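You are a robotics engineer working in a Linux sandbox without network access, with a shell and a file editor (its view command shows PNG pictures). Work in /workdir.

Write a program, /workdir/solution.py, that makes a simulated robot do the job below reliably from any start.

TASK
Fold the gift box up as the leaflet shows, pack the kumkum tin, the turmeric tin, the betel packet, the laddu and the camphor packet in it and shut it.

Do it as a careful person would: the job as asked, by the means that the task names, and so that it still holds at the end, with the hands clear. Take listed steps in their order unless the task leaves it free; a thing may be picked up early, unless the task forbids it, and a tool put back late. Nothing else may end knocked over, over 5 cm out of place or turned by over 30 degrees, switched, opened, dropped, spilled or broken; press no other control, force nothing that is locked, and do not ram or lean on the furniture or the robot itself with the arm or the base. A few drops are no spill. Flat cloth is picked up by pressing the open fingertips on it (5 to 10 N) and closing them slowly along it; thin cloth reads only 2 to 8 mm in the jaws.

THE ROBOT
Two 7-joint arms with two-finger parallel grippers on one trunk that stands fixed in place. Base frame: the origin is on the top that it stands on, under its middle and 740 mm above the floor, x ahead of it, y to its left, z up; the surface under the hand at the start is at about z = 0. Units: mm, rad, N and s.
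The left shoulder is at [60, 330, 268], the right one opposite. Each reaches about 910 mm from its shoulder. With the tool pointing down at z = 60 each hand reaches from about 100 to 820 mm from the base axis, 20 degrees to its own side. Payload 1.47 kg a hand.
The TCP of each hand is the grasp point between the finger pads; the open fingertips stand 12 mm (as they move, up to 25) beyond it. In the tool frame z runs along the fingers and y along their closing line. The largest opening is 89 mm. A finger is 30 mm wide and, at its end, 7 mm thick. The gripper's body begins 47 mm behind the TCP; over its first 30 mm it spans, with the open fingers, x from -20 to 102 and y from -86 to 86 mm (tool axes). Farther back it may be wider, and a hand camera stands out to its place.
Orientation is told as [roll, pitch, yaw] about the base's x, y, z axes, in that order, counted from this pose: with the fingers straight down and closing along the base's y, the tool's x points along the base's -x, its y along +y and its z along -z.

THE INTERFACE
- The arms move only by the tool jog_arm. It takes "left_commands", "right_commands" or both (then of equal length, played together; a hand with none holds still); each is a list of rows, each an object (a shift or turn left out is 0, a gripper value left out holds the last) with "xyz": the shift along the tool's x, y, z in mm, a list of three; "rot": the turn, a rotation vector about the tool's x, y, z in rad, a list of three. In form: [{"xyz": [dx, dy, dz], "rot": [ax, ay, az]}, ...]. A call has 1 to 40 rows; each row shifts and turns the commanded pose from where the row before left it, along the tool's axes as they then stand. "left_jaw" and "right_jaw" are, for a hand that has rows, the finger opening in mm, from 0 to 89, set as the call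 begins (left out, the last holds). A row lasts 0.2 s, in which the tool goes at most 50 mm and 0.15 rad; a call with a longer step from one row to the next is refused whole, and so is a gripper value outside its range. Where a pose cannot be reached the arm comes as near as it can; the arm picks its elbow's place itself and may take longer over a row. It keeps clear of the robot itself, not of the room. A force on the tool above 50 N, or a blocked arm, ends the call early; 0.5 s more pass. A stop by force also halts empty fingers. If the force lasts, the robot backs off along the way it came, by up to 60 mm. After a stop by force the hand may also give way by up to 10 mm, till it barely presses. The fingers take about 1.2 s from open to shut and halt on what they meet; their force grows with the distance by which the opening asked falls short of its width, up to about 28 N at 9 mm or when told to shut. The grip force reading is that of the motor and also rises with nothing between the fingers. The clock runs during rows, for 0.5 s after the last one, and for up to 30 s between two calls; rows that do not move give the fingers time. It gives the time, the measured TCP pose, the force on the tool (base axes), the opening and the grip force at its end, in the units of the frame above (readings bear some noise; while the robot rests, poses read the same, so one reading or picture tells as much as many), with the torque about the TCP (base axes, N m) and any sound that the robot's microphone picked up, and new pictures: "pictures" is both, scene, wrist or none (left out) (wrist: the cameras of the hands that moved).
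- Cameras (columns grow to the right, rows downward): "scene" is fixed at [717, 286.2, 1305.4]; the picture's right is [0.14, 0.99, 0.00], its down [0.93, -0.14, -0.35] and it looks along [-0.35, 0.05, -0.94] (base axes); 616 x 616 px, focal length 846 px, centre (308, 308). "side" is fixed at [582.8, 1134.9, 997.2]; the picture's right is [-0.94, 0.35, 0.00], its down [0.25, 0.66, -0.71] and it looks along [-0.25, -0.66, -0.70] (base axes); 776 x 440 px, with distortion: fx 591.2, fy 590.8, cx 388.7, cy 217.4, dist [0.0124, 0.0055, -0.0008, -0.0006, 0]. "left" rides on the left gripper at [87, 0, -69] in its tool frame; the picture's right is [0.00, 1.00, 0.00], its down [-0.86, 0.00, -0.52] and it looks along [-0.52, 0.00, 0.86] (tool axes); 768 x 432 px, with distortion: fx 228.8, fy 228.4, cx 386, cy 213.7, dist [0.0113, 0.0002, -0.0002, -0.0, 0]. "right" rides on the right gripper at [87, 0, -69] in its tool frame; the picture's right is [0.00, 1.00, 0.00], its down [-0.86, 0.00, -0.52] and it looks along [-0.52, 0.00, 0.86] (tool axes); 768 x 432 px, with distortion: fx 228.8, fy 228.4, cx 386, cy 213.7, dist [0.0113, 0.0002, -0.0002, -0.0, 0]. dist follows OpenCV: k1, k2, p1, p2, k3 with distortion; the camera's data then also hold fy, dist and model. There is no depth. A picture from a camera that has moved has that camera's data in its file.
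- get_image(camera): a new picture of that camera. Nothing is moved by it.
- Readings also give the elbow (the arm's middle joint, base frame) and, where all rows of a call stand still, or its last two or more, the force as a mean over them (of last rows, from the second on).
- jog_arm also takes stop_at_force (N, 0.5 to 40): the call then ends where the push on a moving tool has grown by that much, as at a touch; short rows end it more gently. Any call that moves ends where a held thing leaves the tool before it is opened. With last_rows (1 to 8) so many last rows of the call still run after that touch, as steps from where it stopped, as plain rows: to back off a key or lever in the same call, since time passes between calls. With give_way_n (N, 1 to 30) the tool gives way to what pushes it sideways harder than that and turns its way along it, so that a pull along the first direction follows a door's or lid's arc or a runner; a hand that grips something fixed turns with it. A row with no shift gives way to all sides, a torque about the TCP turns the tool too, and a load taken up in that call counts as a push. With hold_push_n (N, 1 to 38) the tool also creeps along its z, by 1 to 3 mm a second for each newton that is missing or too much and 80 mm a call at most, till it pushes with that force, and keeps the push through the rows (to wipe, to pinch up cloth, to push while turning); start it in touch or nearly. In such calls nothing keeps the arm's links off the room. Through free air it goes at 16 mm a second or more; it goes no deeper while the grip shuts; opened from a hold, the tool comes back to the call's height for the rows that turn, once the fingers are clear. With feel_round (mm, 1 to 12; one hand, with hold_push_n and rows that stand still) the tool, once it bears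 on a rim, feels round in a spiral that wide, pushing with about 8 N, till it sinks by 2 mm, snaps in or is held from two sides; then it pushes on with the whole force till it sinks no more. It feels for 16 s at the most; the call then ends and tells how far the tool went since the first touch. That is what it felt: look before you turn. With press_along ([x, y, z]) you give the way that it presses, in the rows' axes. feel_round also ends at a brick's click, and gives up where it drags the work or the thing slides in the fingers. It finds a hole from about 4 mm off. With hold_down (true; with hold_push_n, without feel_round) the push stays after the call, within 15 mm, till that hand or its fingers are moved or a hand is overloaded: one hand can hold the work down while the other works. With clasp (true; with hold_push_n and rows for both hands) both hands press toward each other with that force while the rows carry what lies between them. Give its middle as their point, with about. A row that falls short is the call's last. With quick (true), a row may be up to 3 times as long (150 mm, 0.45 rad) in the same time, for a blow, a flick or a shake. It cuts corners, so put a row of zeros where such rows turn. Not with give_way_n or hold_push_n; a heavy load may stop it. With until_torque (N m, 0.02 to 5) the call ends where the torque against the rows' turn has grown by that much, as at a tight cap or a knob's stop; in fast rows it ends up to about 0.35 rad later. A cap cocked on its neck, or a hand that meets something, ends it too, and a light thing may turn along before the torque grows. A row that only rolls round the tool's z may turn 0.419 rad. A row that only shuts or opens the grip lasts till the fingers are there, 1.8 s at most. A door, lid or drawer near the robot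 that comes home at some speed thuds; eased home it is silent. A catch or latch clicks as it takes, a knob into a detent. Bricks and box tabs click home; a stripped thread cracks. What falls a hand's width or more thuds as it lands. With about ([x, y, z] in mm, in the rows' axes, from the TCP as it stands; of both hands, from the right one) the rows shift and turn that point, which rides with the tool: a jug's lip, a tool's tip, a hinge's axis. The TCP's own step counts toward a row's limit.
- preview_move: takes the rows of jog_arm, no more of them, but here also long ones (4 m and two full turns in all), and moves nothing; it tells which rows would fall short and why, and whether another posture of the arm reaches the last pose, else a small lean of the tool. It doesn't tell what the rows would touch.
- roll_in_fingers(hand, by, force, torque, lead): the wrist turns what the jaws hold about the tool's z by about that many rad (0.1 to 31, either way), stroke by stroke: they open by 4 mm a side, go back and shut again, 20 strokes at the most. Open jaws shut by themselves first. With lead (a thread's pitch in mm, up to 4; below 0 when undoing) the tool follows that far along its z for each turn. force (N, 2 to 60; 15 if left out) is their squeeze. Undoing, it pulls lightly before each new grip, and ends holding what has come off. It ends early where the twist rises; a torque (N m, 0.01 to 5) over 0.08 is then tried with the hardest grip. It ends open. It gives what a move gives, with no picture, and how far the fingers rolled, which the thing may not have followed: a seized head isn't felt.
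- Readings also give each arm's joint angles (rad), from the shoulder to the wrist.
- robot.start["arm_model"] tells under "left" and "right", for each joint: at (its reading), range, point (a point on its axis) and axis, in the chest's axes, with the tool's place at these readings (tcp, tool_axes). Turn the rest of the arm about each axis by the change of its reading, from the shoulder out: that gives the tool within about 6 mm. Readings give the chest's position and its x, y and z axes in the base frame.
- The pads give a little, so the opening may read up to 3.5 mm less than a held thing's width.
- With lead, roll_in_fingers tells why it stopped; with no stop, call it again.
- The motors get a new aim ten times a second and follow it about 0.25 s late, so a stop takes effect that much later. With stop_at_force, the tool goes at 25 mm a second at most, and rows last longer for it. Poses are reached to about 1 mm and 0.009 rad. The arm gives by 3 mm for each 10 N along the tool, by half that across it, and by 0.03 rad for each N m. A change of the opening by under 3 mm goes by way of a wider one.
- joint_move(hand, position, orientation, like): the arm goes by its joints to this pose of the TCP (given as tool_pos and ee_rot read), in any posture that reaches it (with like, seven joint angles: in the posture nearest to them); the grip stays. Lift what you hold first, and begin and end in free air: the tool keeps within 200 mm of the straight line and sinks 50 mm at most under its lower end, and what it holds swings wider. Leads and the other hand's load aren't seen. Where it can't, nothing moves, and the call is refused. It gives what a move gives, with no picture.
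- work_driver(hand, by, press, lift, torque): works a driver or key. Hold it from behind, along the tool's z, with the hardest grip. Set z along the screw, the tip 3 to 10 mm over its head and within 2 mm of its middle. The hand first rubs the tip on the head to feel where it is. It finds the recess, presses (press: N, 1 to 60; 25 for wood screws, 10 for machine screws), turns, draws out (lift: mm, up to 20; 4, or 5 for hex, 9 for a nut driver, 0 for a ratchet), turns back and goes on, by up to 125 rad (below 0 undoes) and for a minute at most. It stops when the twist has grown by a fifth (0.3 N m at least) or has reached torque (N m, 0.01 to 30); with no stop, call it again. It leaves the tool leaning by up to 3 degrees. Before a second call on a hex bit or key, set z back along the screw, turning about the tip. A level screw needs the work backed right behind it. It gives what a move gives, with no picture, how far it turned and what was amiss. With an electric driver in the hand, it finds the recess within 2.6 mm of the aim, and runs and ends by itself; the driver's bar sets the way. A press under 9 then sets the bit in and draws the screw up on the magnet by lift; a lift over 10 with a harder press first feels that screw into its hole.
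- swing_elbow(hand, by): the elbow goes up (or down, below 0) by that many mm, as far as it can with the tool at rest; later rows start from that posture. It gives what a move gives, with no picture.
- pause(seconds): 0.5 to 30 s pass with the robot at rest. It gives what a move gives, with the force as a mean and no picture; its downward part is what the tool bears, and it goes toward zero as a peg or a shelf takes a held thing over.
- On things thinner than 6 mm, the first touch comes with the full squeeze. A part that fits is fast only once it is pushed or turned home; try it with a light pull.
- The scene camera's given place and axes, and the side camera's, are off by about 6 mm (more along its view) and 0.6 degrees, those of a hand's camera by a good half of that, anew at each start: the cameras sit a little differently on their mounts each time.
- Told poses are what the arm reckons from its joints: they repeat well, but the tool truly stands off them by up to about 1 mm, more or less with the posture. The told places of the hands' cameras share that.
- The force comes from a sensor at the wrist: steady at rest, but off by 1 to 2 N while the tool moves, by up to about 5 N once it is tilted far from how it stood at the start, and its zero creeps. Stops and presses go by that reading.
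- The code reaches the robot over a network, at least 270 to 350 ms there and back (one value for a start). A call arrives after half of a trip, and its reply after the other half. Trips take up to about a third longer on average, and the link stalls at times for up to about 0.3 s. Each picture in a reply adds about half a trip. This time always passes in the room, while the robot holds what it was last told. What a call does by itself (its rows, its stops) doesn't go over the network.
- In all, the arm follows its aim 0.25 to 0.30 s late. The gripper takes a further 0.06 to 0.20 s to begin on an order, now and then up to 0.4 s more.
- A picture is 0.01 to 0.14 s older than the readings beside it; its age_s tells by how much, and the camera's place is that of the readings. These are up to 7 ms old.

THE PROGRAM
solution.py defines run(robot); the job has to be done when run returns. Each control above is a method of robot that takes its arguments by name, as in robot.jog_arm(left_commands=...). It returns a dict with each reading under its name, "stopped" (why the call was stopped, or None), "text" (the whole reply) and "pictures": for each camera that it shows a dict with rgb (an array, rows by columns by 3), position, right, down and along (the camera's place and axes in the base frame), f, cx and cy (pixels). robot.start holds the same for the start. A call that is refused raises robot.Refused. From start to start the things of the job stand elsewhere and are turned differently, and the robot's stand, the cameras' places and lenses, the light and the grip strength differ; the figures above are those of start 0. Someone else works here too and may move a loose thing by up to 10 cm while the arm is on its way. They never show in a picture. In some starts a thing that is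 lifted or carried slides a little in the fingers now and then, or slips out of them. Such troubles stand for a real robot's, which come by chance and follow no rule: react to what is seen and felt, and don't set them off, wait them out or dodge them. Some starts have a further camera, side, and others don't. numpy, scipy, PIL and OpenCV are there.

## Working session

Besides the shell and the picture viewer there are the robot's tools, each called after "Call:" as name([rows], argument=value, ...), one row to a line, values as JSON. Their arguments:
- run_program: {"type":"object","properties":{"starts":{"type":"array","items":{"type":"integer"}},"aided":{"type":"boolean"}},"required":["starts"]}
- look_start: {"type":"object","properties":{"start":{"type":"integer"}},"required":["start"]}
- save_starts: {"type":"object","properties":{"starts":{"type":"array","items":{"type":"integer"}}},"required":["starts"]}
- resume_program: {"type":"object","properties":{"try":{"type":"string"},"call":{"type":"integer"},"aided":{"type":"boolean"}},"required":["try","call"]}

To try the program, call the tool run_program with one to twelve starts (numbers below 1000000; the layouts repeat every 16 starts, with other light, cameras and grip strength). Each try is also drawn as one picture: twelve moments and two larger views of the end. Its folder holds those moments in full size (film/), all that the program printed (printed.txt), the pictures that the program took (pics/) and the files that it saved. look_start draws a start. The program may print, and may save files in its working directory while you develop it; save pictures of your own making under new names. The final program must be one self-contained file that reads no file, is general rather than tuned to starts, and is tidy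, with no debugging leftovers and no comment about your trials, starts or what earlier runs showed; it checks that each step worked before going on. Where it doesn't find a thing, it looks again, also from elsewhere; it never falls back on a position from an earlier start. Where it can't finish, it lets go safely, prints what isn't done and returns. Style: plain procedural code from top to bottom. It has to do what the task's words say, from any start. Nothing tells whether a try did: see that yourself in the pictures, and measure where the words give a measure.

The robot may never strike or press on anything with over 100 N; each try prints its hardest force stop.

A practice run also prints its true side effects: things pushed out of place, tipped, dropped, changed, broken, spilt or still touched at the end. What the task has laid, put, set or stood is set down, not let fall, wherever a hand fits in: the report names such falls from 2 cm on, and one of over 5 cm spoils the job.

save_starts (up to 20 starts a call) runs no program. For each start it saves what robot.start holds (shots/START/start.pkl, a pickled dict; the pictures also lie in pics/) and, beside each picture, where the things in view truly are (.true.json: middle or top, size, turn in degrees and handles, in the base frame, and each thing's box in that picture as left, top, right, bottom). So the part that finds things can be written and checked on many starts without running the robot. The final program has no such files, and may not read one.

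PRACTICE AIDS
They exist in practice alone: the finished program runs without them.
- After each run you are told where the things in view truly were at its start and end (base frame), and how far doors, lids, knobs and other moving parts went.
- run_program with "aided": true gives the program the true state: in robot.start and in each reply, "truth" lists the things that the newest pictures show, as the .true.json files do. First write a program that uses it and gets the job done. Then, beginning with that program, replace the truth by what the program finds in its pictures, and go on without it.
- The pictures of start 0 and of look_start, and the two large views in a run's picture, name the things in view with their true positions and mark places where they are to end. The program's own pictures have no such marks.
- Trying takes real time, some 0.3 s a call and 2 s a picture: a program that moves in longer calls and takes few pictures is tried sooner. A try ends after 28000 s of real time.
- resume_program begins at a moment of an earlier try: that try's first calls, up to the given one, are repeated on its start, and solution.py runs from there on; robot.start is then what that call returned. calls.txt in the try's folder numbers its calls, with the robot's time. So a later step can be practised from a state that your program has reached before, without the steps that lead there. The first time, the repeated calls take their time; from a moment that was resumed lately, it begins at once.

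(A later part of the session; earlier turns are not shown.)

Call:
run_program(starts=[2,4,8,11,0,14], aided=true)

```text
start 2: the program ran to its end; ended at 1229 s after 665 calls; force stops 5, the hardest at 50 N; side effects: none; picture: runs/097_start2/film.png
truly, at the start (base frame, mm): gift box middle [147.0, -74.0, 2.0], turned -82.0 degrees; kumkum tin middle [243.0, 262.0, 19.0], turned 7.0 degrees; gift box inside top [149.0, -74.0, 3.0], turned -82.0 degrees; turmeric tin middle [319.0, 294.0, 19.0], turned 11.0 degrees; betel packet middle [195.0, 411.0, 19.0], turned 19.0 degrees; laddu middle [258.0, 351.0, 24.0], turned 15.0 degrees; camphor packet middle [277.0, 440.0, 19.0], turned 23.0 degrees; gift box leaflet middle [545.0, 6.0, 133.0], turned -89.0 degrees; gift box lid flap middle [399.0, -40.0, 2.0], turned to 0.0 degrees (shut 90.0, open 0.0); gift box left lid wing middle [308.0, 64.0, 2.0], turned to 0.0 degrees (shut 90.0, open 0.0); gift box lid middle [320.0, -51.0, 2.0], turned to -0.0 degrees (shut 90.0, open 0.0); gift box left back ear middle [219.0, 64.0, 2.0], turned to 0.0 degrees (shut 90.0, open 0.0); gift box back wall middle [236.0, -62.0, 2.0], turned to -0.0 degrees (shut 90.0, open 0.0); gift box right lid wing middle [338.0, -165.0, 2.0], turned to 0.0 degrees (shut 90.0, open 0.0); gift box left side middle [131.0, 52.0, 2.0], turned to 0.0 degrees (shut 90.0, open 0.0); gift box right back ear middle [253.0, -188.0, 2.0], turned to 0.0 degrees (shut 90.0, open 0.0)
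truly, at the end (base frame, mm): gift box middle [290.0, 89.0, 2.0], turned -177.0 degrees; kumkum tin middle [347.0, 66.0, 13.0], turned -34.0 degrees; gift box inside top [290.0, 87.0, 3.0], turned -177.0 degrees; turmeric tin middle [319.0, 294.0, 19.0], turned 11.0 degrees; betel packet middle [195.0, 411.0, 19.0], turned 19.0 degrees; camphor packet middle [277.0, 440.0, 19.0], turned 23.0 degrees; gift box leaflet middle [654.0, 16.0, 133.0], turned -90.0 degrees; gift box left side middle [392.0, 94.0, 27.0], turned to 89.1 degrees (shut 90.0, open 0.0); gift box left lid wing middle [393.0, -44.0, 89.0], turned to 91.0 degrees (shut 90.0, open 0.0); gift box left front ear middle [359.0, 153.0, 27.0], turned to 89.6 degrees (shut 90.0, open 0.0); gift box left back ear middle [366.0, 30.0, 27.0], turned to 86.0 degrees (shut 90.0, open 0.0); gift box wall top middle [287.0, 150.0, 53.0], turned to 84.0 degrees (shut 90.0, open 0.0); gift box inner wall middle [287.0, 146.0, 28.0], turned to 95.2 degrees (shut 90.0, open 0.0); gift box front wall middle [287.0, 153.0, 27.0], turned to 89.5 degrees (shut 90.0, open 0.0); gift box lid middle [297.0, -59.0, 73.0], turned to 0.5 degrees (shut 90.0, open 0.0); gift box lid flap middle [299.0, -99.0, 132.0], turned to 60.2 degrees (shut 90.0, open 0.0)
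truly, parts that move: gift box lid flap turns from 90 (shut) to 0 (open) degrees: 0 at the start, -1.1 to 115.3 on the way, 60.2 at the end; gift box left lid wing turns from 90 (shut) to 0 (open) degrees: 0 at the start, 0 to 160.1 on the way, 91 at the end; gift box lid turns from 90 (shut) to 0 (open) degrees: -0 at the start, -1.7 to 10.9 on the way, 0.5 at the end; gift box left back ear turns from 90 (shut) to 0 (open) degrees: 0 at the start, -25.7 to 151.5 on the way, 86 at the end; gift box back wall turns from 90 (shut) to 0 (open) degrees: -0 at the start, -1.9 to 84.6 on the way, 40.3 at the end; gift box right lid wing turns from 90 (shut) to 0 (open) degrees: 0 at the start, 0 to 158.8 on the way, 90 at the end; gift box left side turns from 90 (shut) to 0 (open) degrees: 0 at the start, 0 to 147.8 on the way, 89.1 at the end; gift box right back ear turns from 90 (shut) to 0 (open) degrees: 0 at the start, -27.9 to 149.5 on the way, 85.3 at the end
l travel/swing tip [-322.5  -14.5  226. ] F [0.  0.5 0.4] w 88.8 g 0.0 
  647 1202s l pack_gift/reach_gift tip [-324.4  -10.6  129.6] F [2.5 0.1 1.3] w 53.6 g 0.1 stopped in row 4 (left hand): the force on the tool passed i
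  648 1204s r do_steps/free_hands tip [-75.8 337.4 317.6] F [ 1.3  0.1 -0.2] w 88.4 g 0.2 
  649 1205s r do_steps/free_hands tip [-75.8 337.4 317.6] F [ 1.5  0.1 -0.4] w 88.4 g 0.1 
  650 1206s l do_steps/free_hands tip [-323.9  -11.9  137.4] F [2.1 1.3 1. ] w 81.6 g 0.1 
  651 1208s l do_steps/free_hands tip [-324.9  -12.9  221.4] F [0.4 0.7 0.4] w 80.8 g 0.1 
Trying again, as the left hand stopped short: stopped in row 4 (left hand): the force on the tool passed its limit at 50 N (the readings are from after the stop); the commanded pose is now the measured one.
LOOK 654 ['s', 'l', 'r'] [ 289.2   88.6 -177.5] err [ 0.9  0.4 -0.5] share 0.95 hits 174 cpu 0.4 fr=90 to=72/84 in=107/95 ba=38 li=3/0 fl=63/60 s+=88 w+=94/90 e++=85 e+-=90 s-=87/89 w-=93/91 e-+=85/86 e--=90/90
STATE 654 1208s
  655 1213s l travel/swing tip [-110.7 -236.7  314.1] F [0.3 0.2 0.1] w 80.8 g 0.2 
  656 1218s r travel/swing tip [ 54.2  27.4 223.3] F [ 1.1 -0.  -0.6] w 88.4 g 0.0 
LOOK 658 ['s', 'r'] [ 289.3   89.4 -177.3] err [ 0.7 -0.4 -0.3] share 0.95 hits 191 cpu 0.3 fr=90/90 to=72/84 in=107/95 ba=39/40 li=3/0 fl=61/60 s+=93/89 w+=95/90 e++=85/85 e+-=90/90 s-=91 w-=93/91 e-+=85 e--=90/90
WAY 658 pack_gift room 33 {'hand': 'right', 'dislike': 24, 'gift': 'turmeric tin', 'facing': 1}
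  659 1221s r travel/rise tip [ 54.   28.  224.5] F [ 1.3 -0.3 -0.3] w 88.4 g 0.0 
660 REFUSED joint_move it found no way there; nothing moved
  661 1224s r travel/swing tip [-223.5  -23.5  221.7] F [ 1.1 -0.1 -0.3] w 88.4 g 0.1  right hand out of reach, approached as far as the arm can: row 10 (row 10: the arm is stretched; short by 29.0
  662 1226s l do_steps/free_hands tip [-112.2 -235.   317.2] F [0.4 0.3 0.2] w 88.8 g 0.1 
  663 1227s l do_steps/free_hands tip [-112.2 -235.   317.2] F [0.3 0.3 0.2] w 88.8 g 0.1 
  664 1228s r do_steps/free_hands tip [-223.   -23.6  222.1] F [ 1.4 -0.1 -0.4] w 88.4 g 0.1 
  665 1229s r do_steps/free_hands tip [-222.4  -23.   224.3] F [ 1.  -0.  -0.7] w 88.4 g 0.1 
Gave up, as the right hand stopped short: out of reach. Not done: pack the turmeric tin, pack the betel packet, pack the laddu, pack the camphor packet, shut the lid.
END gifts [-56.  26.  13.] [ -40. -203.   19.] [  78. -327.   19.] [  18. -263.   24.] [  -5. -351.   19.]
END 665 1229s

start 4: the program ran to its end; ended at 16 s after 6 calls; force stops 0; side effects: none; picture: runs/097_start4/film.png
truly, at the start (base frame, mm): gift box middle [232.0, 244.0, 2.0], turned 166.0 degrees; kumkum tin middle [236.0, 559.0, 19.0], turned 68.0 degrees; gift box inside top [232.0, 243.0, 3.0], turned 166.0 degrees; turmeric tin middle [245.0, 641.0, 19.0], turned 72.0 degrees; betel packet middle [82.0, 588.0, 19.0], turned 80.0 degrees; laddu middle [166.0, 615.0, 24.0], turned 76.0 degrees; camphor packet middle [96.0, 674.0, 19.0], turned 84.0 degrees; gift box leaflet middle [516.0, 175.0, 133.0], turned -98.0 degrees; gift box left back ear middle [334.0, 128.0, 2.0], turned to 0.0 degrees (shut 90.0, open 0.0); gift box left lid wing middle [303.0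, 45.0, 2.0], turned to 0.0 degrees (shut 90.0, open 0.0); gift box left side middle [356.0, 214.0, 2.0], turned to 0.0 degrees (shut 90.0, open 0.0); purple felt board middle [166.0, 615.0, 5.0], turned 78.0 degrees; gift box left front ear middle [377.0, 302.0, 2.0], turned to -0.0 degrees (shut 90.0, open 0.0); gift box back wall middle [211.0, 157.0, 2.0], turned to -0.0 degrees (shut 90.0, open 0.0); gift box lid middle [191.0, 75.0, 2.0], turned to -0.0 degrees (shut 90.0, open 0.0); gift box lid flap middle [172.0, -3.0, 2.0], turned to 0.0 degrees (shut 90.0, open 0.0)
truly, at the end (base frame, mm): gift box middle [232.0, 244.0, 2.0], turned 166.0 degrees; kumkum tin middle [236.0, 559.0, 19.0], turned 68.0 degrees; gift box inside top [232.0, 243.0, 3.0], turned 166.0 degrees; turmeric tin middle [245.0, 641.0, 19.0], turned 72.0 degrees; betel packet middle [82.0, 588.0, 19.0], turned 80.0 degrees; laddu middle [166.0, 615.0, 24.0], turned 76.0 degrees; camphor packet middle [96.0, 674.0, 19.0], turned 84.0 degrees; gift box back wall middle [211.0, 157.0, 2.0], turned to -0.0 degrees (shut 90.0, open 0.0); gift box left back ear middle [334.0, 128.0, 2.0], turned to 0.0 degrees (shut 90.0, open 0.0); gift box left side middle [356.0, 214.0, 2.0], turned to 0.0 degrees (shut 90.0, open 0.0); gift box leaflet middle [516.0, 175.0, 133.0], turned -98.0 degrees; gift box lid middle [191.0, 75.0, 2.0], turned to -0.0 degrees (shut 90.0, open 0.0); gift box left lid wing middle [303.0, 45.0, 2.0], turned to 0.0 degrees (shut 90.0, open 0.0); gift box front wall middle [253.0, 332.0, 2.0], turned to -0.0 degrees (shut 90.0, open 0.0); gift box left front ear middle [377.0, 302.0, 2.0], turned to -0.0 degrees (shut 90.0, open 0.0); gift box wall top middle [260.0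, 360.0, 2.0], turned to -0.0 degrees (shut 90.0, open 0.0)
truly, parts that move: gift box left back ear turns from 90 (shut) to 0 (open) degrees: 0 at the start, 0 to 0 on the way, 0 at the end; gift box left lid wing turns from 90 (shut) to 0 (open) degrees: 0 at the start, 0 to 0 on the way, 0 at the end; gift box left side turns from 90 (shut) to 0 (open) degrees: 0 at the start, 0 to 0 on the way, 0 at the end; gift box left front ear turns from 90 (shut) to 0 (open) degrees: -0 at the start, -0 to -0 on the way, -0 at the end; gift box back wall turns from 90 (shut) to 0 (open) degrees: -0 at the start, -0 to -0 on the way, -0 at the end; gift box lid turns from 90 (shut) to 0 (open) degrees: -0 at the start, -0 to -0 on the way, -0 at the end; gift box lid flap turns from 90 (shut) to 0 (open) degrees: 0 at the start, 0 to 0 on the way, 0 at the end; gift box inner wall turns from 90 (shut) to 0 (open) degrees: -0 at the start, -0 to -0 on the way, -0 at the end
LOOK 0 ['s', 'l', 'r'] [232.4 243.  166.3] err [-0.7  0.9  0.3] share 0.96 hits 214 cpu 2.6 
  1 5s l survey/rise tip [ 67.9 730.1 341.8] F [-0.1 -0.3  0. ] w 88.8 g 0.1 
  2 8s l survey/swing tip [349.5 477.1 329.2] F [ 0.1 -0.1 -0.1] w 88.8 g 0.0 
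  3 10s l survey/swing tip [264.6 186.1 317.6] F [-0.1 -0.3 -0.1] w 88.8 g 0.0 
  5 12s r survey/rise tip [457.5  69.8 341.5] F [-0.1  0.8 -0.4] w 88.8 g 0.1 
  6 16s r survey/swing tip [ 289.6 -161.1  338.4] F [-0.1 -0.1  0.1] w 88.8 g 0.1 stopped (right hand): the arm was blocked (forearm on someth
Gave up, as the right arm stopped on its way: stopped (right hand): the arm was blocked (forearm on something outside); the commanded pose is now the measured one. Not done: fold the box, pack the kumkum tin, pack the turmeric tin, pack the betel packet, pack the laddu, pack the camphor packet, shut the lid.
END gifts [  72. -307.   19.] [  83. -388.   19.] [ 229. -297.   19.] [ 154. -344.   24.] [ 236. -384.   19.]
END 6 16s

start 8: the program ran to its end; ended at 1641 s after 840 calls; force stops 0; side effects: none; picture: runs/097_start8/film.png
truly, at the start (base frame, mm): gift box middle [209.0, 273.0, 2.0], turned -127.0 degrees; kumkum tin middle [428.0, 465.0, 19.0], turned -46.0 degrees; gift box inside top [211.0, 272.0, 3.0], turned -127.0 degrees; turmeric tin middle [499.0, 422.0, 19.0], turned -42.0 degrees; betel packet middle [518.0, 592.0, 19.0], turned -34.0 degrees; laddu middle [508.0, 505.0, 24.0], turned -38.0 degrees; camphor packet middle [591.0, 544.0, 19.0], turned -30.0 degrees; gift box leaflet middle [531.0, 34.0, 133.0], turned -138.0 degrees; gift box lid flap middle [413.0, 120.0, 2.0], turned to 0.0 degrees (shut 90.0, open 0.0); gift box right lid wing middle [282.0, 74.0, 2.0], turned to 0.0 degrees (shut 90.0, open 0.0); gift box lid middle [349.0, 168.0, 2.0], turned to -0.0 degrees (shut 90.0, open 0.0); gift box right back ear middle [205.0, 118.0, 2.0], turned to 0.0 degrees (shut 90.0, open 0.0); gift box back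 wall middle [281.0, 219.0, 2.0], turned to -0.0 degrees (shut 90.0, open 0.0); gift box left lid wing middle [421.0, 259.0, 2.0], turned to 0.0 degrees (shut 90.0, open 0.0); gift box left front ear middle [214.0, 429.0, 2.0], turned to -0.0 degrees (shut 90.0, open 0.0); gift box left back ear middle [357.0, 321.0, 2.0], turned to 0.0 degrees (shut 90.0, open 0.0)
truly, at the end (base frame, mm): gift box middle [319.0, 189.0, 2.0], turned 4.0 degrees; kumkum tin middle [263.0, 206.0, 13.0], turned -141.0 degrees; gift box inside top [319.0, 190.0, 3.0], turned 4.0 degrees; turmeric tin middle [372.0, 217.0, 13.0], turned -97.0 degrees; betel packet middle [284.0, 160.0, 13.0], turned -176.0 degrees; laddu middle [318.0, 212.0, 18.0], turned -107.0 degrees; camphor packet middle [358.0, 164.0, 13.0], turned 3.0 degrees; gift box wall top middle [323.0, 128.0, 53.0], turned to 83.4 degrees (shut 90.0, open 0.0); gift box lid middle [319.0, 195.0, 52.0], turned to 92.2 degrees (shut 90.0, open 0.0); gift box lid flap middle [323.0, 136.0, 30.0], turned to 87.7 degrees (shut 90.0, open 0.0); gift box inner wall middle [323.0, 132.0, 28.0], turned to 95.7 degrees (shut 90.0, open 0.0); gift box front wall middle [323.0, 124.0, 27.0], turned to 89.5 degrees (shut 90.0, open 0.0); gift box right front ear middle [395.0, 133.0, 27.0], turned to 89.6 degrees (shut 90.0, open 0.0); gift box left front ear middle [251.0, 123.0, 27.0], turned to 89.6 degrees (shut 90.0, open 0.0); gift box right lid wing middle [415.0, 198.0, 33.0], turned to 91.8 degrees (shut 90.0, open 0.0); gift box left lid wing middle [222.0, 186.0, 33.0], turned to 90.4 degrees (shut 90.0, open 0.0)
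truly, parts that move: gift box lid flap turns from 90 (shut) to 0 (open) degrees: 0 at the start, -7.5 to 113.1 on the way, 87.7 at the end; gift box right lid wing turns from 90 (shut) to 0 (open) degrees: 0 at the start, 0 to 161.8 on the way, 91.8 at the end; gift box lid turns from 90 (shut) to 0 (open) degrees: -0 at the start, -0.2 to 92.2 on the way, 92.2 at the end; gift box right back ear turns from 90 (shut) to 0 (open) degrees: 0 at the start, -26.1 to 149.3 on the way, 89.5 at the end; gift box back wall turns from 90 (shut) to 0 (open) degrees: -0 at the start, -1.6 to 90.5 on the way, 88.6 at the end; gift box left lid wing turns from 90 (shut) to 0 (open) degrees: 0 at the start, 0 to 159.1 on the way, 90.4 at the end; gift box left front ear turns from 90 (shut) to 0 (open) degrees: -0 at the start, -29.3 to 149.2 on the way, 89.6 at the end; gift box left back ear turns from 90 (shut) to 0 (open) degrees: 0 at the start, -29.5 to 149 on the way, 89.5 at the end
.1 
  815 1588s r travel/swing tip [   0.8 -355.1  305.9] F [-1.2  0.7 -1.1] w 35.6 g 0.1 
  816 1592s l travel/swing tip [  0.7 218.7 209.4] F [-0.4  0.1  0.4] w 53.3 g 0.1 
LOOK 818 ['s', 'l'] [320.1 189.5   4. ] err [ 1.  -1.6  0. ] share 0.96 hits 273 cpu 0.4 fr=91/90 to=71/83 in=107 ba=35/28 li=5/14 fl=58/56 s+=90/89 w+=93/92 e++=85/85 e+-=90 s-=90 w-=93/90 e-+=85/85 e--=90/90
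WAY 818 shut_lid room 32 {'hand': 'left', 'dislike': 0}
  819 1595s l travel/rise tip [  1.9 217.5 209. ] F [-0.4  0.   0.4] w 0.0 g 22.3 
  820 1596s l travel/swing tip [ -0.3 227.9 209. ] F [-0.1 -0.1  0.7] w 0.0 g 21.6 
  821 1598s l do_steps/shut_lid tip [ -0.  227.5  77.5] F [-0.5 -0.2  0.5] w 0.0 g 22.4 
  822 1599s r travel/rise tip [   1.  -355.   305.5] F [-1.4  0.9 -0.9] w 0.0 g 22.8 
  823 1605s r travel/swing tip [  0.2 -87.5 209.1] F [-1.7  0.5 -1.9] w 0.0 g 22.4 
  824 1608s r do_steps/shut_lid tip [ -0.1 -79.3  34. ] F [-1.5  0.8 -2.1] w 0.0 g 22.8 
  825 1610s l do_steps/shut_lid tip [ -0.4 130.4 134.7] F [-0.2  0.3  0.4] w 0.0 g 21.8 
  826 1612s l do_steps/shut_lid tip [ -0.6  76.1 106.7] F [-0.   1.2  1.3] w 0.0 g 22.5 
  827 1614s l do_steps/shut_lid tip [-0.  54.5 95.9] F [-0.7  1.1  1.6] w 0.0 g 22.3 
  828 1616s l do_steps/shut_lid tip [ 0.1 33.1 73.5] F [0.6 1.  3.3] w 0.0 g 21.9 
  829 1618s r do_steps/shut_lid tip [   0.7 -107.7   79.2] F [-1.5  0.8 -0.7] w 0.0 g 22.5 
  830 1622s r do_steps/shut_lid tip [  0.4 -65.3  56.6] F [-0.3 -1.8 -0.9] w 0.0 g 22.3 
  831 1624s l do_steps/shut_lid tip [ 0.4 30.6 67. ] F [0.4 4.5 4.6] w 0.0 g 21.6 
  832 1626s r do_steps/shut_lid tip [  -0.2 -105.   139.5] F [-1.5  1.1 -1.1] w 0.0 g 22.7 
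  833 1628s l do_steps/shut_lid tip [ 0.4 27.2 56.6] F [-0.1  1.4  3. ] w 0.0 g 22.5 
  834 1630s l shut_lid/rise tip [ -0.1  30.5 116.6] F [-0.4 -0.3 -0.2] w 0.0 g 21.7 
  835 1632s l travel/swing tip [-24.9 268.1 305.8] F [-0.4 -0.4 -0.1] w 0.0 g 21.7 
  836 1634s r do_steps/shut_lid tip [  0.7 -30.3  80.7] F [-1.3  1.  -0.7] w 0.0 g 22.5 
  837 1638s r do_steps/shut_lid tip [  1.  -30.2  53.1] F [-1.3  0.8  0.8] w 0.0 g 21.7 
  838 1640s r shut_lid/rise tip [ -0.1 -31.  179.6] F [-1.7  0.7 -1.1] w 0.0 g 22.4 
LOOK 840 ['s', 'r'] [321.3 188.6   3.6] err [ 2.3 -0.6 -0.4] share 0.97 hits 284 cpu 0.9 fr=89/90 to=72/83 in=107/96 ba=87/89 li=88/92 fl=90/88 s+=93/89 w+=93/92 e++=85/90 e+-=90/90 s-=91/90 w-=93/90 e-+=85/90 e--=90/90
END gifts [-55.  21.  13.] [55. 24. 13.] [-37. -26.  13.] [ 1. 23. 18.] [ 37. -28.  13.]
END 840 1640s

start 11: the program ran to its end; ended at 914 s after 513 calls; force stops 0; side effects: none; picture: runs/097_start11/film.png
truly, at the start (base frame, mm): gift box middle [126.0, 121.0, 2.0], turned 127.0 degrees; kumkum tin middle [435.0, -188.0, 19.0], turned 19.0 degrees; gift box inside top [125.0, 120.0, 3.0], turned 127.0 degrees; turmeric tin middle [503.0, -142.0, 19.0], turned 23.0 degrees; betel packet middle [357.0, -53.0, 19.0], turned 31.0 degrees; laddu middle [431.0, -99.0, 24.0], turned 27.0 degrees; camphor packet middle [431.0, -8.0, 19.0], turned 35.0 degrees; gift box left front ear middle [274.0, 73.0, 2.0], turned to -0.0 degrees (shut 90.0, open 0.0); purple felt board middle [431.0, -99.0, 5.0], turned 29.0 degrees; gift box inner wall middle [244.0, 209.0, 2.0], turned to -0.0 degrees (shut 90.0, open 0.0); gift box wall top middle [221.0, 192.0, 2.0], turned to -0.0 degrees (shut 90.0, open 0.0);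 gift box front wall middle [198.0, 175.0, 2.0], turned to -0.0 degrees (shut 90.0, open 0.0); gift box left side middle [202.0, 19.0, 2.0], turned to 0.0 degrees (shut 90.0, open 0.0); gift box left back ear middle [130.0, -34.0, 2.0], turned to 0.0 degrees (shut 90.0, open 0.0)
truly, at the end (base frame, mm): gift box middle [206.0, 66.0, 2.0], turned 172.0 degrees; kumkum tin middle [435.0, -190.0, 19.0], turned 19.0 degrees; gift box inside top [205.0, 65.0, 3.0], turned 172.0 degrees; turmeric tin middle [503.0, -144.0, 19.0], turned 23.0 degrees; betel packet middle [358.0, -55.0, 19.0], turned 31.0 degrees; laddu middle [432.0, -101.0, 24.0], turned 27.0 degrees; camphor packet middle [432.0, -8.0, 19.0], turned 35.0 degrees; gift box wall top middle [214.0, 127.0, 53.0], turned to 77.7 degrees (shut 90.0, open 0.0); gift box inner wall middle [214.0, 123.0, 29.0], turned to 101.3 degrees (shut 90.0, open 0.0); gift box front wall middle [215.0, 130.0, 27.0], turned to 89.6 degrees (shut 90.0, open 0.0); gift box left front ear middle [286.0, 117.0, 28.0], turned to 89.6 degrees (shut 90.0, open 0.0); gift box right back ear middle [124.0, 14.0, 28.0], turned to 84.9 degrees (shut 90.0, open 0.0); gift box right side middle [105.0, 80.0, 27.0], turned to 89.0 degrees (shut 90.0, open 0.0); gift box left back ear middle [270.0, -6.0, 28.0], turned to 85.8 degrees (shut 90.0, open 0.0); gift box left side middle [307.0, 52.0, 27.0], turned to 89.0 degrees (shut 90.0, open 0.0); gift box back wall middle [193.0, -21.0, 10.0], turned to 19.9 degrees (shut 90.0, open 0.0)
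truly, parts that move: gift box left front ear turns from 90 (shut) to 0 (open) degrees: -0 at the start, -23.6 to 148.5 on the way, 89.6 at the end; gift box inner wall turns from 90 (shut) to 0 (open) degrees: -0 at the start, -0 to 120.5 on the way, 101.3 at the end; gift box wall top turns from 90 (shut) to 0 (open) degrees: -0 at the start, -0 to 86.9 on the way, 77.7 at the end; gift box front wall turns from 90 (shut) to 0 (open) degrees: -0 at the start, -0 to 91.5 on the way, 89.6 at the end; gift box left side turns from 90 (shut) to 0 (open) degrees: 0 at the start, 0 to 147.1 on the way, 89 at the end; gift box left back ear turns from 90 (shut) to 0 (open) degrees: 0 at the start, -23.8 to 152.4 on the way, 85.8 at the end; gift box right front ear turns from 90 (shut) to 0 (open) degrees: -0 at the start, -22.7 to 147.2 on the way, 89.6 at the end; gift box right side turns from 90 (shut) to 0 (open) degrees: 0 at the start, 0 to 146.7 on the way, 89 at the end
 F [ 0.9  0.8 -0.2] w 88.8 g 0.0 
  491 885s r do_steps/free_hands tip [  0.5  -1.9 147. ] F [ 0.2  0.3 -0.9] w 88.8 g 0.0 
  492 886s r do_steps/free_hands tip [  0.5  -1.9 147. ] F [ 0.3  0.2 -1. ] w 88.8 g 0.1 
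Trying again, as there is no room to work on the box.
LOOK 495 ['s', 'l', 'r'] [204.1  66.3 172.5] err [ 1.9 -0.   0.5] share 0.91 hits 269 cpu 1.2 fr=89/90 to=72/78 in=107/101 ba=19/20 s+=88/89 e++=85/85 e+-=87 s-=90/89 e-+=85/86 e--=87/90
STATE 495 886s
PLAN lift 0 room -43 cpu 1.1 None
  496 892s l do_steps/free_hands tip [-171.6 -156.8  237.4] F [ 0.9  0.9 -0.6] w 88.8 g 0.0 
  497 893s l do_steps/free_hands tip [-171.6 -156.8  237.4] F [ 0.8  0.7 -0.4] w 88.8 g 0.0 
  498 894s r do_steps/free_hands tip [  1.2  -2.3 146.9] F [ 0.4  0.3 -1.1] w 88.8 g 0.0 
  499 895s r do_steps/free_hands tip [  1.2  -2.3 147. ] F [ 0.4  0.3 -1.1] w 88.8 g 0.1 
Trying again, as there is no room to work on the box.
LOOK 502 ['s', 'l', 'r'] [203.4  66.5 172.4] err [ 2.7 -0.2  0.4] share 0.91 hits 272 cpu 1.5 fr=89/90 to=72/78 in=107/101 ba=19/20 s+=88/89 e++=85/85 e+-=87 s-=89/89 e-+=85/86 e--=87/90
STATE 502 895s
PLAN lift 0 room -43 cpu 1.2 None
  503 901s l do_steps/free_hands tip [-172.2 -156.8  237.4] F [ 1.   0.9 -0.2] w 88.8 g 0.0 
  504 902s l do_steps/free_hands tip [-172.2 -156.8  237.4] F [ 1.2  0.8 -0.3] w 88.8 g 0.1 
  505 903s r do_steps/free_hands tip [  0.5  -2.2 147. ] F [ 0.1  0.  -0.7] w 88.8 g 0.1 
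  506 904s r do_steps/free_hands tip [  0.5  -2.2 146.9] F [ 0.1 -0.1 -0.8] w 88.8 g 0.0 
Trying again, as there is no room to work on the box.
LOOK 509 ['s', 'l', 'r'] [203.1  66.9 172.3] err [ 3.  -0.5  0.3] share 0.92 hits 275 cpu 1.1 fr=90/90 to=72/78 in=107/101 ba=19/20 s+=88/89 e++=85/85 e+-=88 s-=89/89 e-+=85/86 e--=88/90
STATE 509 904s
PLAN lift 0 room -43 cpu 1.4 None
  510 910s l do_steps/free_hands tip [-172.3 -156.6  237.4] F [ 0.9  0.8 -0.6] w 88.8 g 0.0 
  511 911s l do_steps/free_hands tip [-172.3 -156.6  237.4] F [ 1.2  0.8 -0.3] w 88.8 g 0.1 
  512 912s r do_steps/free_hands tip [  0.2  -1.8 146.9] F [ 0.1  0.  -0.7] w 88.8 g 0.0 
  513 913s r do_steps/free_hands tip [  0.2  -1.8 147. ] F [-0.   0.1 -0.8] w 88.8 g 0.0 
Gave up, as there is no room to work on the box. Not done: fold the box, pack the kumkum tin, pack the turmeric tin, pack the betel packet, pack the laddu, pack the camphor packet, shut the lid.
END gifts [-262.  222.   19.] [-323.  167.   19.] [-167.   99.   19.] [-247.  134.   24.] [-234.   42.   19.]
END 513 913s

start 0: the program ran to its end; ended at 1622 s after 863 calls; force stops 0; side effects: none; picture: runs/097_start0/film.png
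truly, at the start (base frame, mm): gift box middle [175.0, 240.0, 2.0], turned -132.0 degrees; kumkum tin middle [404.0, 382.0, 19.0], turned -67.0 degrees; gift box inside top [177.0, 239.0, 3.0], turned -132.0 degrees; turmeric tin middle [456.0, 318.0, 19.0], turned -63.0 degrees; betel packet middle [533.0, 470.0, 19.0], turned -55.0 degrees; laddu middle [493.0, 392.0, 24.0], turned -59.0 degrees; camphor packet middle [584.0, 399.0, 19.0], turned -51.0 degrees; gift box leaflet middle [451.0, -33.0, 133.0], turned -132.0 degrees; gift box lid flap middle [365.0, 71.0, 2.0], turned to 0.0 degrees (shut 90.0, open 0.0); gift box lid middle [305.0, 124.0, 2.0], turned to -0.0 degrees (shut 90.0, open 0.0); gift box left lid wing middle [385.0, 209.0, 2.0], turned to 0.0 degrees (shut 90.0, open 0.0); gift box right lid wing middle [230.0, 36.0, 2.0], turned to 0.0 degrees (shut 90.0, open 0.0); gift box back wall middle [242.0, 180.0, 2.0], turned to -0.0 degrees (shut 90.0, open 0.0); purple felt board middle [493.0, 392.0, 5.0], turned -57.0 degrees; gift box left back ear middle [327.0, 275.0, 2.0], turned to 0.0 degrees (shut 90.0, open 0.0); gift box left side middle [260.0, 335.0, 2.0], turned to 0.0 degrees (shut 90.0, open 0.0)
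truly, at the end (base frame, mm): gift box middle [363.0, 204.0, 2.0], turned 137.0 degrees; kumkum tin middle [385.0, 152.0, 13.0], turned -117.0 degrees; gift box inside top [361.0, 203.0, 3.0], turned 137.0 degrees; turmeric tin middle [301.0, 225.0, 13.0], turned -91.0 degrees; betel packet middle [403.0, 197.0, 13.0], turned -43.0 degrees; laddu middle [341.0, 187.0, 18.0], turned -88.0 degrees; camphor packet middle [348.0, 249.0, 13.0], turned -43.0 degrees; gift box right lid wing middle [289.0, 266.0, 30.0], turned to 92.0 degrees (shut 90.0, open 0.0); gift box right side middle [289.0, 273.0, 27.0], turned to 91.5 degrees (shut 90.0, open 0.0); gift box right back ear middle [268.0, 209.0, 26.0], turned to 89.5 degrees (shut 90.0, open 0.0); gift box right front ear middle [352.0, 298.0, 26.0], turned to 89.6 degrees (shut 90.0, open 0.0); gift box lid middle [358.0, 199.0, 49.0], turned to 95.5 degrees (shut 90.0, open 0.0); gift box wall top middle [404.0, 249.0, 53.0], turned to 80.6 degrees (shut 90.0, open 0.0); gift box inner wall middle [402.0, 246.0, 29.0], turned to 98.5 degrees (shut 90.0, open 0.0); gift box lid flap middle [399.0, 243.0, 25.0], turned to 84.2 degrees (shut 90.0, open 0.0); gift box back wall middle [318.0, 157.0, 27.0], turned to 87.7 degrees (shut 90.0, open 0.0)
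truly, parts that move: gift box lid flap turns from 90 (shut) to 0 (open) degrees: 0 at the start, -1.9 to 115.4 on the way, 84.2 at the end; gift box lid turns from 90 (shut) to 0 (open) degrees: -0 at the start, -1.8 to 95.5 on the way, 95.5 at the end; gift box left lid wing turns from 90 (shut) to 0 (open) degrees: 0 at the start, 0 to 161.6 on the way, 91.5 at the end; gift box right lid wing turns from 90 (shut) to 0 (open) degrees: 0 at the start, 0 to 162.2 on the way, 92 at the end; gift box back wall turns from 90 (shut) to 0 (open) degrees: -0 at the start, -1.8 to 90.5 on the way, 87.7 at the end; gift box left back ear turns from 90 (shut) to 0 (open) degrees: 0 at the start, -24.2 to 151.2 on the way, 89.5 at the end; gift box left side turns from 90 (shut) to 0 (open) degrees: 0 at the start, 0 to 147.1 on the way, 91.5 at the end; gift box front wall turns from 90 (shut) to 0 (open) degrees: -0 at the start, -0.2 to 91.2 on the way, 89.5 at the end
ba=90 li=90/96 fl=90/84 s+=88 w+=93 e++=85 e+-=90 s-=86/92 w-=93/92 e-+=85/90 e--=90/90
  841 1587s l move_box/pinch_side tip [-103.8    0.4   75.5] F [ 0.7  0.8 -0.3] w 41.6 g 0.1 
  842 1589s l move_box/pinch_side tip [-105.8   -1.6   43.1] F [ 5.8 -0.2 19.2] w 45.6 g 6.6 
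  843 1591s l pinch_side/pinch tip [-103.9   -0.6   31.9] F [-2.4  1.3  4.7] w 27.6 g 17.6 
  844 1592s l pinch_side/pinch tip [-103.9   -0.7   31.9] F [-1.9  1.4  5. ] w 27.6 g 18.1 
  845 1593s r do_steps/free_hands tip [-258.3  278.9  317.8] F [-0.4 -0.3  0.5] w 88.8 g 0.1 
  846 1594s r do_steps/free_hands tip [-258.3  278.9  317.8] F [-0.4 -0.4  0.5] w 88.8 g 0.1 
  847 1597s l do_steps/free_hands tip [-104.1   -0.6   35.9] F [-1.   0.2  2.1] w 54.3 g 0.0 
  848 1599s l do_steps/free_hands tip [-103.1   -0.3  113.8] F [ 0.2  0.8 -0.1] w 52.4 g 0.1 
Trying again, as the left hand missed a side.
LOOK 851 ['s', 'l', 'r'] [357.3 207.7 136.8] err [-1.1  0.8 -0.2] share 0.96 hits 230 cpu 1.0 fr=88/90 to=72/81 in=107/98 ba=90/88 li=87/96 fl=90/84 s+=92 w+=93 e++=85 e+-=90 s-=86/92 w-=93/92 e-+=84/90 e--=90/90
STATE 851 1599s
PLAN lift 0 room 37 cpu 2.6 ('left', 'side', 1, -1, 20, array([357.3, 207.7, 136.8]), array([297.3, 207.7,  -5.7]))
  852 1605s l travel/rise tip [-92.    0.1 119. ] F [ 0.2  1.1 -0.4] w 52.4 g 0.0 
  853 1607s l travel/swing tip [100.9   0.5 119.8] F [ 0.2  0.8 -0.1] w 52.4 g 0.1 
LOOK 855 ['s', 'l'] [358.4 207.  136.8] err [-2.4  0.5 -0.2] share 0.87 hits 219 cpu 0.4 fr=89 to=72/81 in=107/98 ba=90/88 li=86/96 fl=90/84 s+=91/91 w+=93/92 e++=84/90 e+-=90/90 s-=86/92 w-=93/92 e-+=84/90 e--=90/90
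  856 1610s l move_box/pinch_side tip [104.5   0.6  75.7] F [ 0.   0.6 -0.1] w 41.6 g 0.0 
  857 1612s l move_box/pinch_side tip [100.3  -1.5  35.3] F [ 1.1 -0.6 13.6] w 45.6 g 5.6 
  858 1614s l pinch_side/pinch tip [100.4  -0.2  30.6] F [ 3.4 -0.1  6.2] w 28.3 g 19.9 
  859 1616s l pinch_side/pinch tip [100.2  -0.2  30.7] F [2.8 0.2 6.2] w 28.3 g 19.8 
  860 1617s r do_steps/free_hands tip [-245.4  279.6  317.8] F [-0.4 -0.4  0.6] w 88.8 g 0.1 
  861 1618s r do_steps/free_hands tip [-245.4  279.6  317.8] F [-0.5 -0.5  0.5] w 88.8 g 0.2 
  862 1621s l do_steps/free_hands tip [100.1  -0.4  35.2] F [1.7 0.5 2.6] w 55.2 g 0.0 
  863 1622s l do_steps/free_hands tip [101.2   0.3 121.8] F [0.  0.7 0.1] w 53.2 g 0.1 
Gave up, as the left hand missed a side. Not done: shut the lid.
END gifts [-52.  23.  13.] [60. 27. 13.] [-34. -22.  13.] [ 4. 27. 18.] [ 42. -23.  13.]
END 863 1622s

start 14: the program ran to its end; ended at 1295 s after 671 calls; force stops 0; side effects: none; picture: runs/097_start14/film.png
truly, at the start (base frame, mm): gift box middle [259.0, -172.0, 2.0], turned 89.0 degrees; kumkum tin middle [137.0, -470.0, 19.0], turned -168.0 degrees; gift box inside top [258.0, -172.0, 3.0], turned 89.0 degrees; turmeric tin middle [64.0, -508.0, 19.0], turned -164.0 degrees; betel packet middle [199.0, -613.0, 19.0], turned -156.0 degrees; laddu middle [130.0, -559.0, 24.0], turned -160.0 degrees; camphor packet middle [119.0, -649.0, 19.0], turned -152.0 degrees; gift box right front ear middle [351.0, -47.0, 2.0], turned to -0.0 degrees (shut 90.0, open 0.0); gift box wall top middle [378.0, -174.0, 2.0], turned to -0.0 degrees (shut 90.0, open 0.0); gift box inner wall middle [406.0, -174.0, 2.0], turned to -0.0 degrees (shut 90.0, open 0.0); gift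 box front wall middle [349.0, -174.0, 2.0], turned to -0.0 degrees (shut 90.0, open 0.0); gift box right side middle [261.0, -45.0, 2.0], turned to 0.0 degrees (shut 90.0, open 0.0); purple felt board middle [130.0, -559.0, 5.0], turned -158.0 degrees; gift box right back ear middle [172.0, -44.0, 2.0], turned to 0.0 degrees (shut 90.0, open 0.0); gift box back wall middle [170.0, -171.0, 2.0], turned to -0.0 degrees (shut 90.0, open 0.0); gift box left front ear middle [348.0, -301.0, 2.0], turned to -0.0 degrees (shut 90.0, open 0.0)
truly, at the end (base frame, mm): gift box middle [308.0, -85.0, 2.0], turned -10.0 degrees; kumkum tin middle [257.0, -53.0, 13.0], turned -176.0 degrees; gift box inside top [309.0, -83.0, 3.0], turned -10.0 degrees; turmeric tin middle [365.0, -68.0, 13.0], turned -55.0 degrees; betel packet middle [266.0, -100.0, 13.0], turned 170.0 degrees; laddu middle [310.0, -62.0, 18.0], turned -50.0 degrees; camphor packet middle [339.0, -115.0, 13.0], turned 170.0 degrees; gift box wall top middle [298.0, -145.0, 53.0], turned to 83.0 degrees (shut 90.0, open 0.0); gift box lid middle [310.0, -78.0, 53.0], turned to 91.7 degrees (shut 90.0, open 0.0); gift box lid flap middle [299.0, -137.0, 33.0], turned to 87.9 degrees (shut 90.0, open 0.0); gift box inner wall middle [298.0, -141.0, 28.0], turned to 96.1 degrees (shut 90.0, open 0.0); gift box front wall middle [297.0, -148.0, 27.0], turned to 89.5 degrees (shut 90.0, open 0.0); gift box left front ear middle [226.0, -132.0, 27.0], turned to 89.6 degrees (shut 90.0, open 0.0); gift box right front ear middle [369.0, -157.0, 27.0], turned to 89.6 degrees (shut 90.0, open 0.0); gift box left lid wing middle [213.0, -64.0, 35.0], turned to 90.2 degrees (shut 90.0, open 0.0); gift box right lid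 wing middle [405.0, -97.0, 35.0], turned to 89.3 degrees (shut 90.0, open 0.0)
truly, parts that move: gift box right front ear turns from 90 (shut) to 0 (open) degrees: -0 at the start, -29.6 to 148.3 on the way, 89.6 at the end; gift box wall top turns from 90 (shut) to 0 (open) degrees: -0 at the start, -0 to 95.5 on the way, 83 at the end; gift box inner wall turns from 90 (shut) to 0 (open) degrees: -0 at the start, -0 to 107.3 on the way, 96.1 at the end; gift box front wall turns from 90 (shut) to 0 (open) degrees: -0 at the start, -0 to 91.2 on the way, 89.5 at the end; gift box right side turns from 90 (shut) to 0 (open) degrees: 0 at the start, 0 to 149.4 on the way, 89.3 at the end; gift box right back ear turns from 90 (shut) to 0 (open) degrees: 0 at the start, -29.8 to 150.3 on the way, 89.5 at the end; gift box back wall turns from 90 (shut) to 0 (open) degrees: -0 at the start, -1.6 to 90.5 on the way, 89.2 at the end; gift box left front ear turns from 90 (shut) to 0 (open) degrees: -0 at the start, -19.7 to 148.9 on the way, 89.6 at the end
248s
  646 1250s r travel/swing tip [  47.8 -311.5  308.5] F [-1.   1.1  0. ] w 54.1 g 0.1 
  647 1252s l travel/swing tip [  0.3 219.3 203.4] F [0.3 1.  0. ] w 54.7 g 0.0 
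LOOK 649 ['s', 'l'] [307.  -84.1 350.1] err [-1.3 -4.4  0.1] share 0.88 hits 271 cpu 0.4 fr=93/90 to=71/83 in=107/96 ba=37/41 li=4/1 fl=51/60 s+=91/89 w+=93/89 e++=85/86 e+-=90/90 s-=93/89 w-=94/90 e-+=85/86 e--=89/90
WAY 649 shut_lid room 25 {'hand': 'left', 'dislike': 0}
  650 1255s l travel/rise tip [ -2.3 222.4 212.3] F [0.1 1.  0.1] w 0.0 g 20.0 
  651 1256s l travel/swing tip [ -0.3 225.  212.1] F [0.2 1.  0.1] w 0.0 g 19.2 
  652 1257s l do_steps/shut_lid tip [ -0.5 225.4  80. ] F [ 0.1  1.1 -0.2] w 0.0 g 20.8 
  653 1259s r travel/rise tip [  48.6 -306.8  305.7] F [-1.   1.2 -0.1] w 0.0 g 16.6 
  654 1261s r travel/swing tip [ -0.2 -88.1 212. ] F [-0.6  0.5 -0.1] w 0.0 g 16.3 
  655 1263s r do_steps/shut_lid tip [ -0.6 -80.2  33.9] F [-0.6  1.  -0.2] w 0.0 g 16.7 
  656 1265s l do_steps/shut_lid tip [  0.  129.7 134.7] F [ 0.3  1.6 -0.5] w 0.0 g 22.1 
  657 1267s l do_steps/shut_lid tip [ -0.1  75.5 105.7] F [-0.   2.  -0.2] w 0.0 g 22.3 
  658 1269s l do_steps/shut_lid tip [ 0.8 54.1 97.4] F [1.  3.8 2.1] w 0.0 g 22.1 
  659 1272s l do_steps/shut_lid tip [ 0.4 32.1 74. ] F [1.6 1.9 2.3] w 0.0 g 21.9 
  660 1273s r do_steps/shut_lid tip [   0.5 -107.4   79.4] F [-1.   1.2  0.1] w 0.0 g 17.0 
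  661 1277s r do_steps/shut_lid tip [  0.4 -65.   57.1] F [-1.9 -1.2  0.1] w 0.0 g 22.0 
  662 1279s l do_steps/shut_lid tip [ 0.3 29.6 68. ] F [-0.1  4.1  5.1] w 0.0 g 21.8 
  663 1281s r do_steps/shut_lid tip [  -0.3 -104.8  139.6] F [-0.8  1.3 -0.1] w 0.0 g 16.7 
  664 1283s l do_steps/shut_lid tip [ 0.  27.1 56.2] F [-0.7 -0.1  2.4] w 0.0 g 22.2 
  665 1284s l shut_lid/rise tip [ -0.7  30.6 116.5] F [-0.3 -0.2 -0.6] w 0.0 g 20.7 
  666 1286s l travel/swing tip [ -4.4 252.6 305.3] F [ 0.1  0.  -0.3] w 0.0 g 20.0 
  667 1288s r do_steps/shut_lid tip [  0.1 -29.7  79.9] F [-0.8  1.6  0.4] w 0.0 g 16.9 
  668 1292s r do_steps/shut_lid tip [  0.3 -30.1  52.6] F [-0.7  1.7  1.5] w 0.0 g 22.5 
  669 1293s r shut_lid/rise tip [  0.1 -30.3 179.5] F [-0.9  1.4  0. ] w 0.0 g 16.6 
LOOK 671 ['s', 'r'] [306.2 -84.5 350.1] err [-1.8  0.2  0.1] share 0.95 hits 341 cpu 0.9 fr=88/90 to=72/83 in=107/96 ba=87/89 li=90/92 fl=90/88 s+=90/89 w+=93/89 e++=85/90 e+-=90/90 s-=94/89 w-=93/90 e-+=86/90 e--=90/90
END gifts [-56.  23.  13.] [53. 27. 13.] [-39. -22.  13.] [-2. 23. 18.] [ 36. -24.  13.]
END 671 1293s
```

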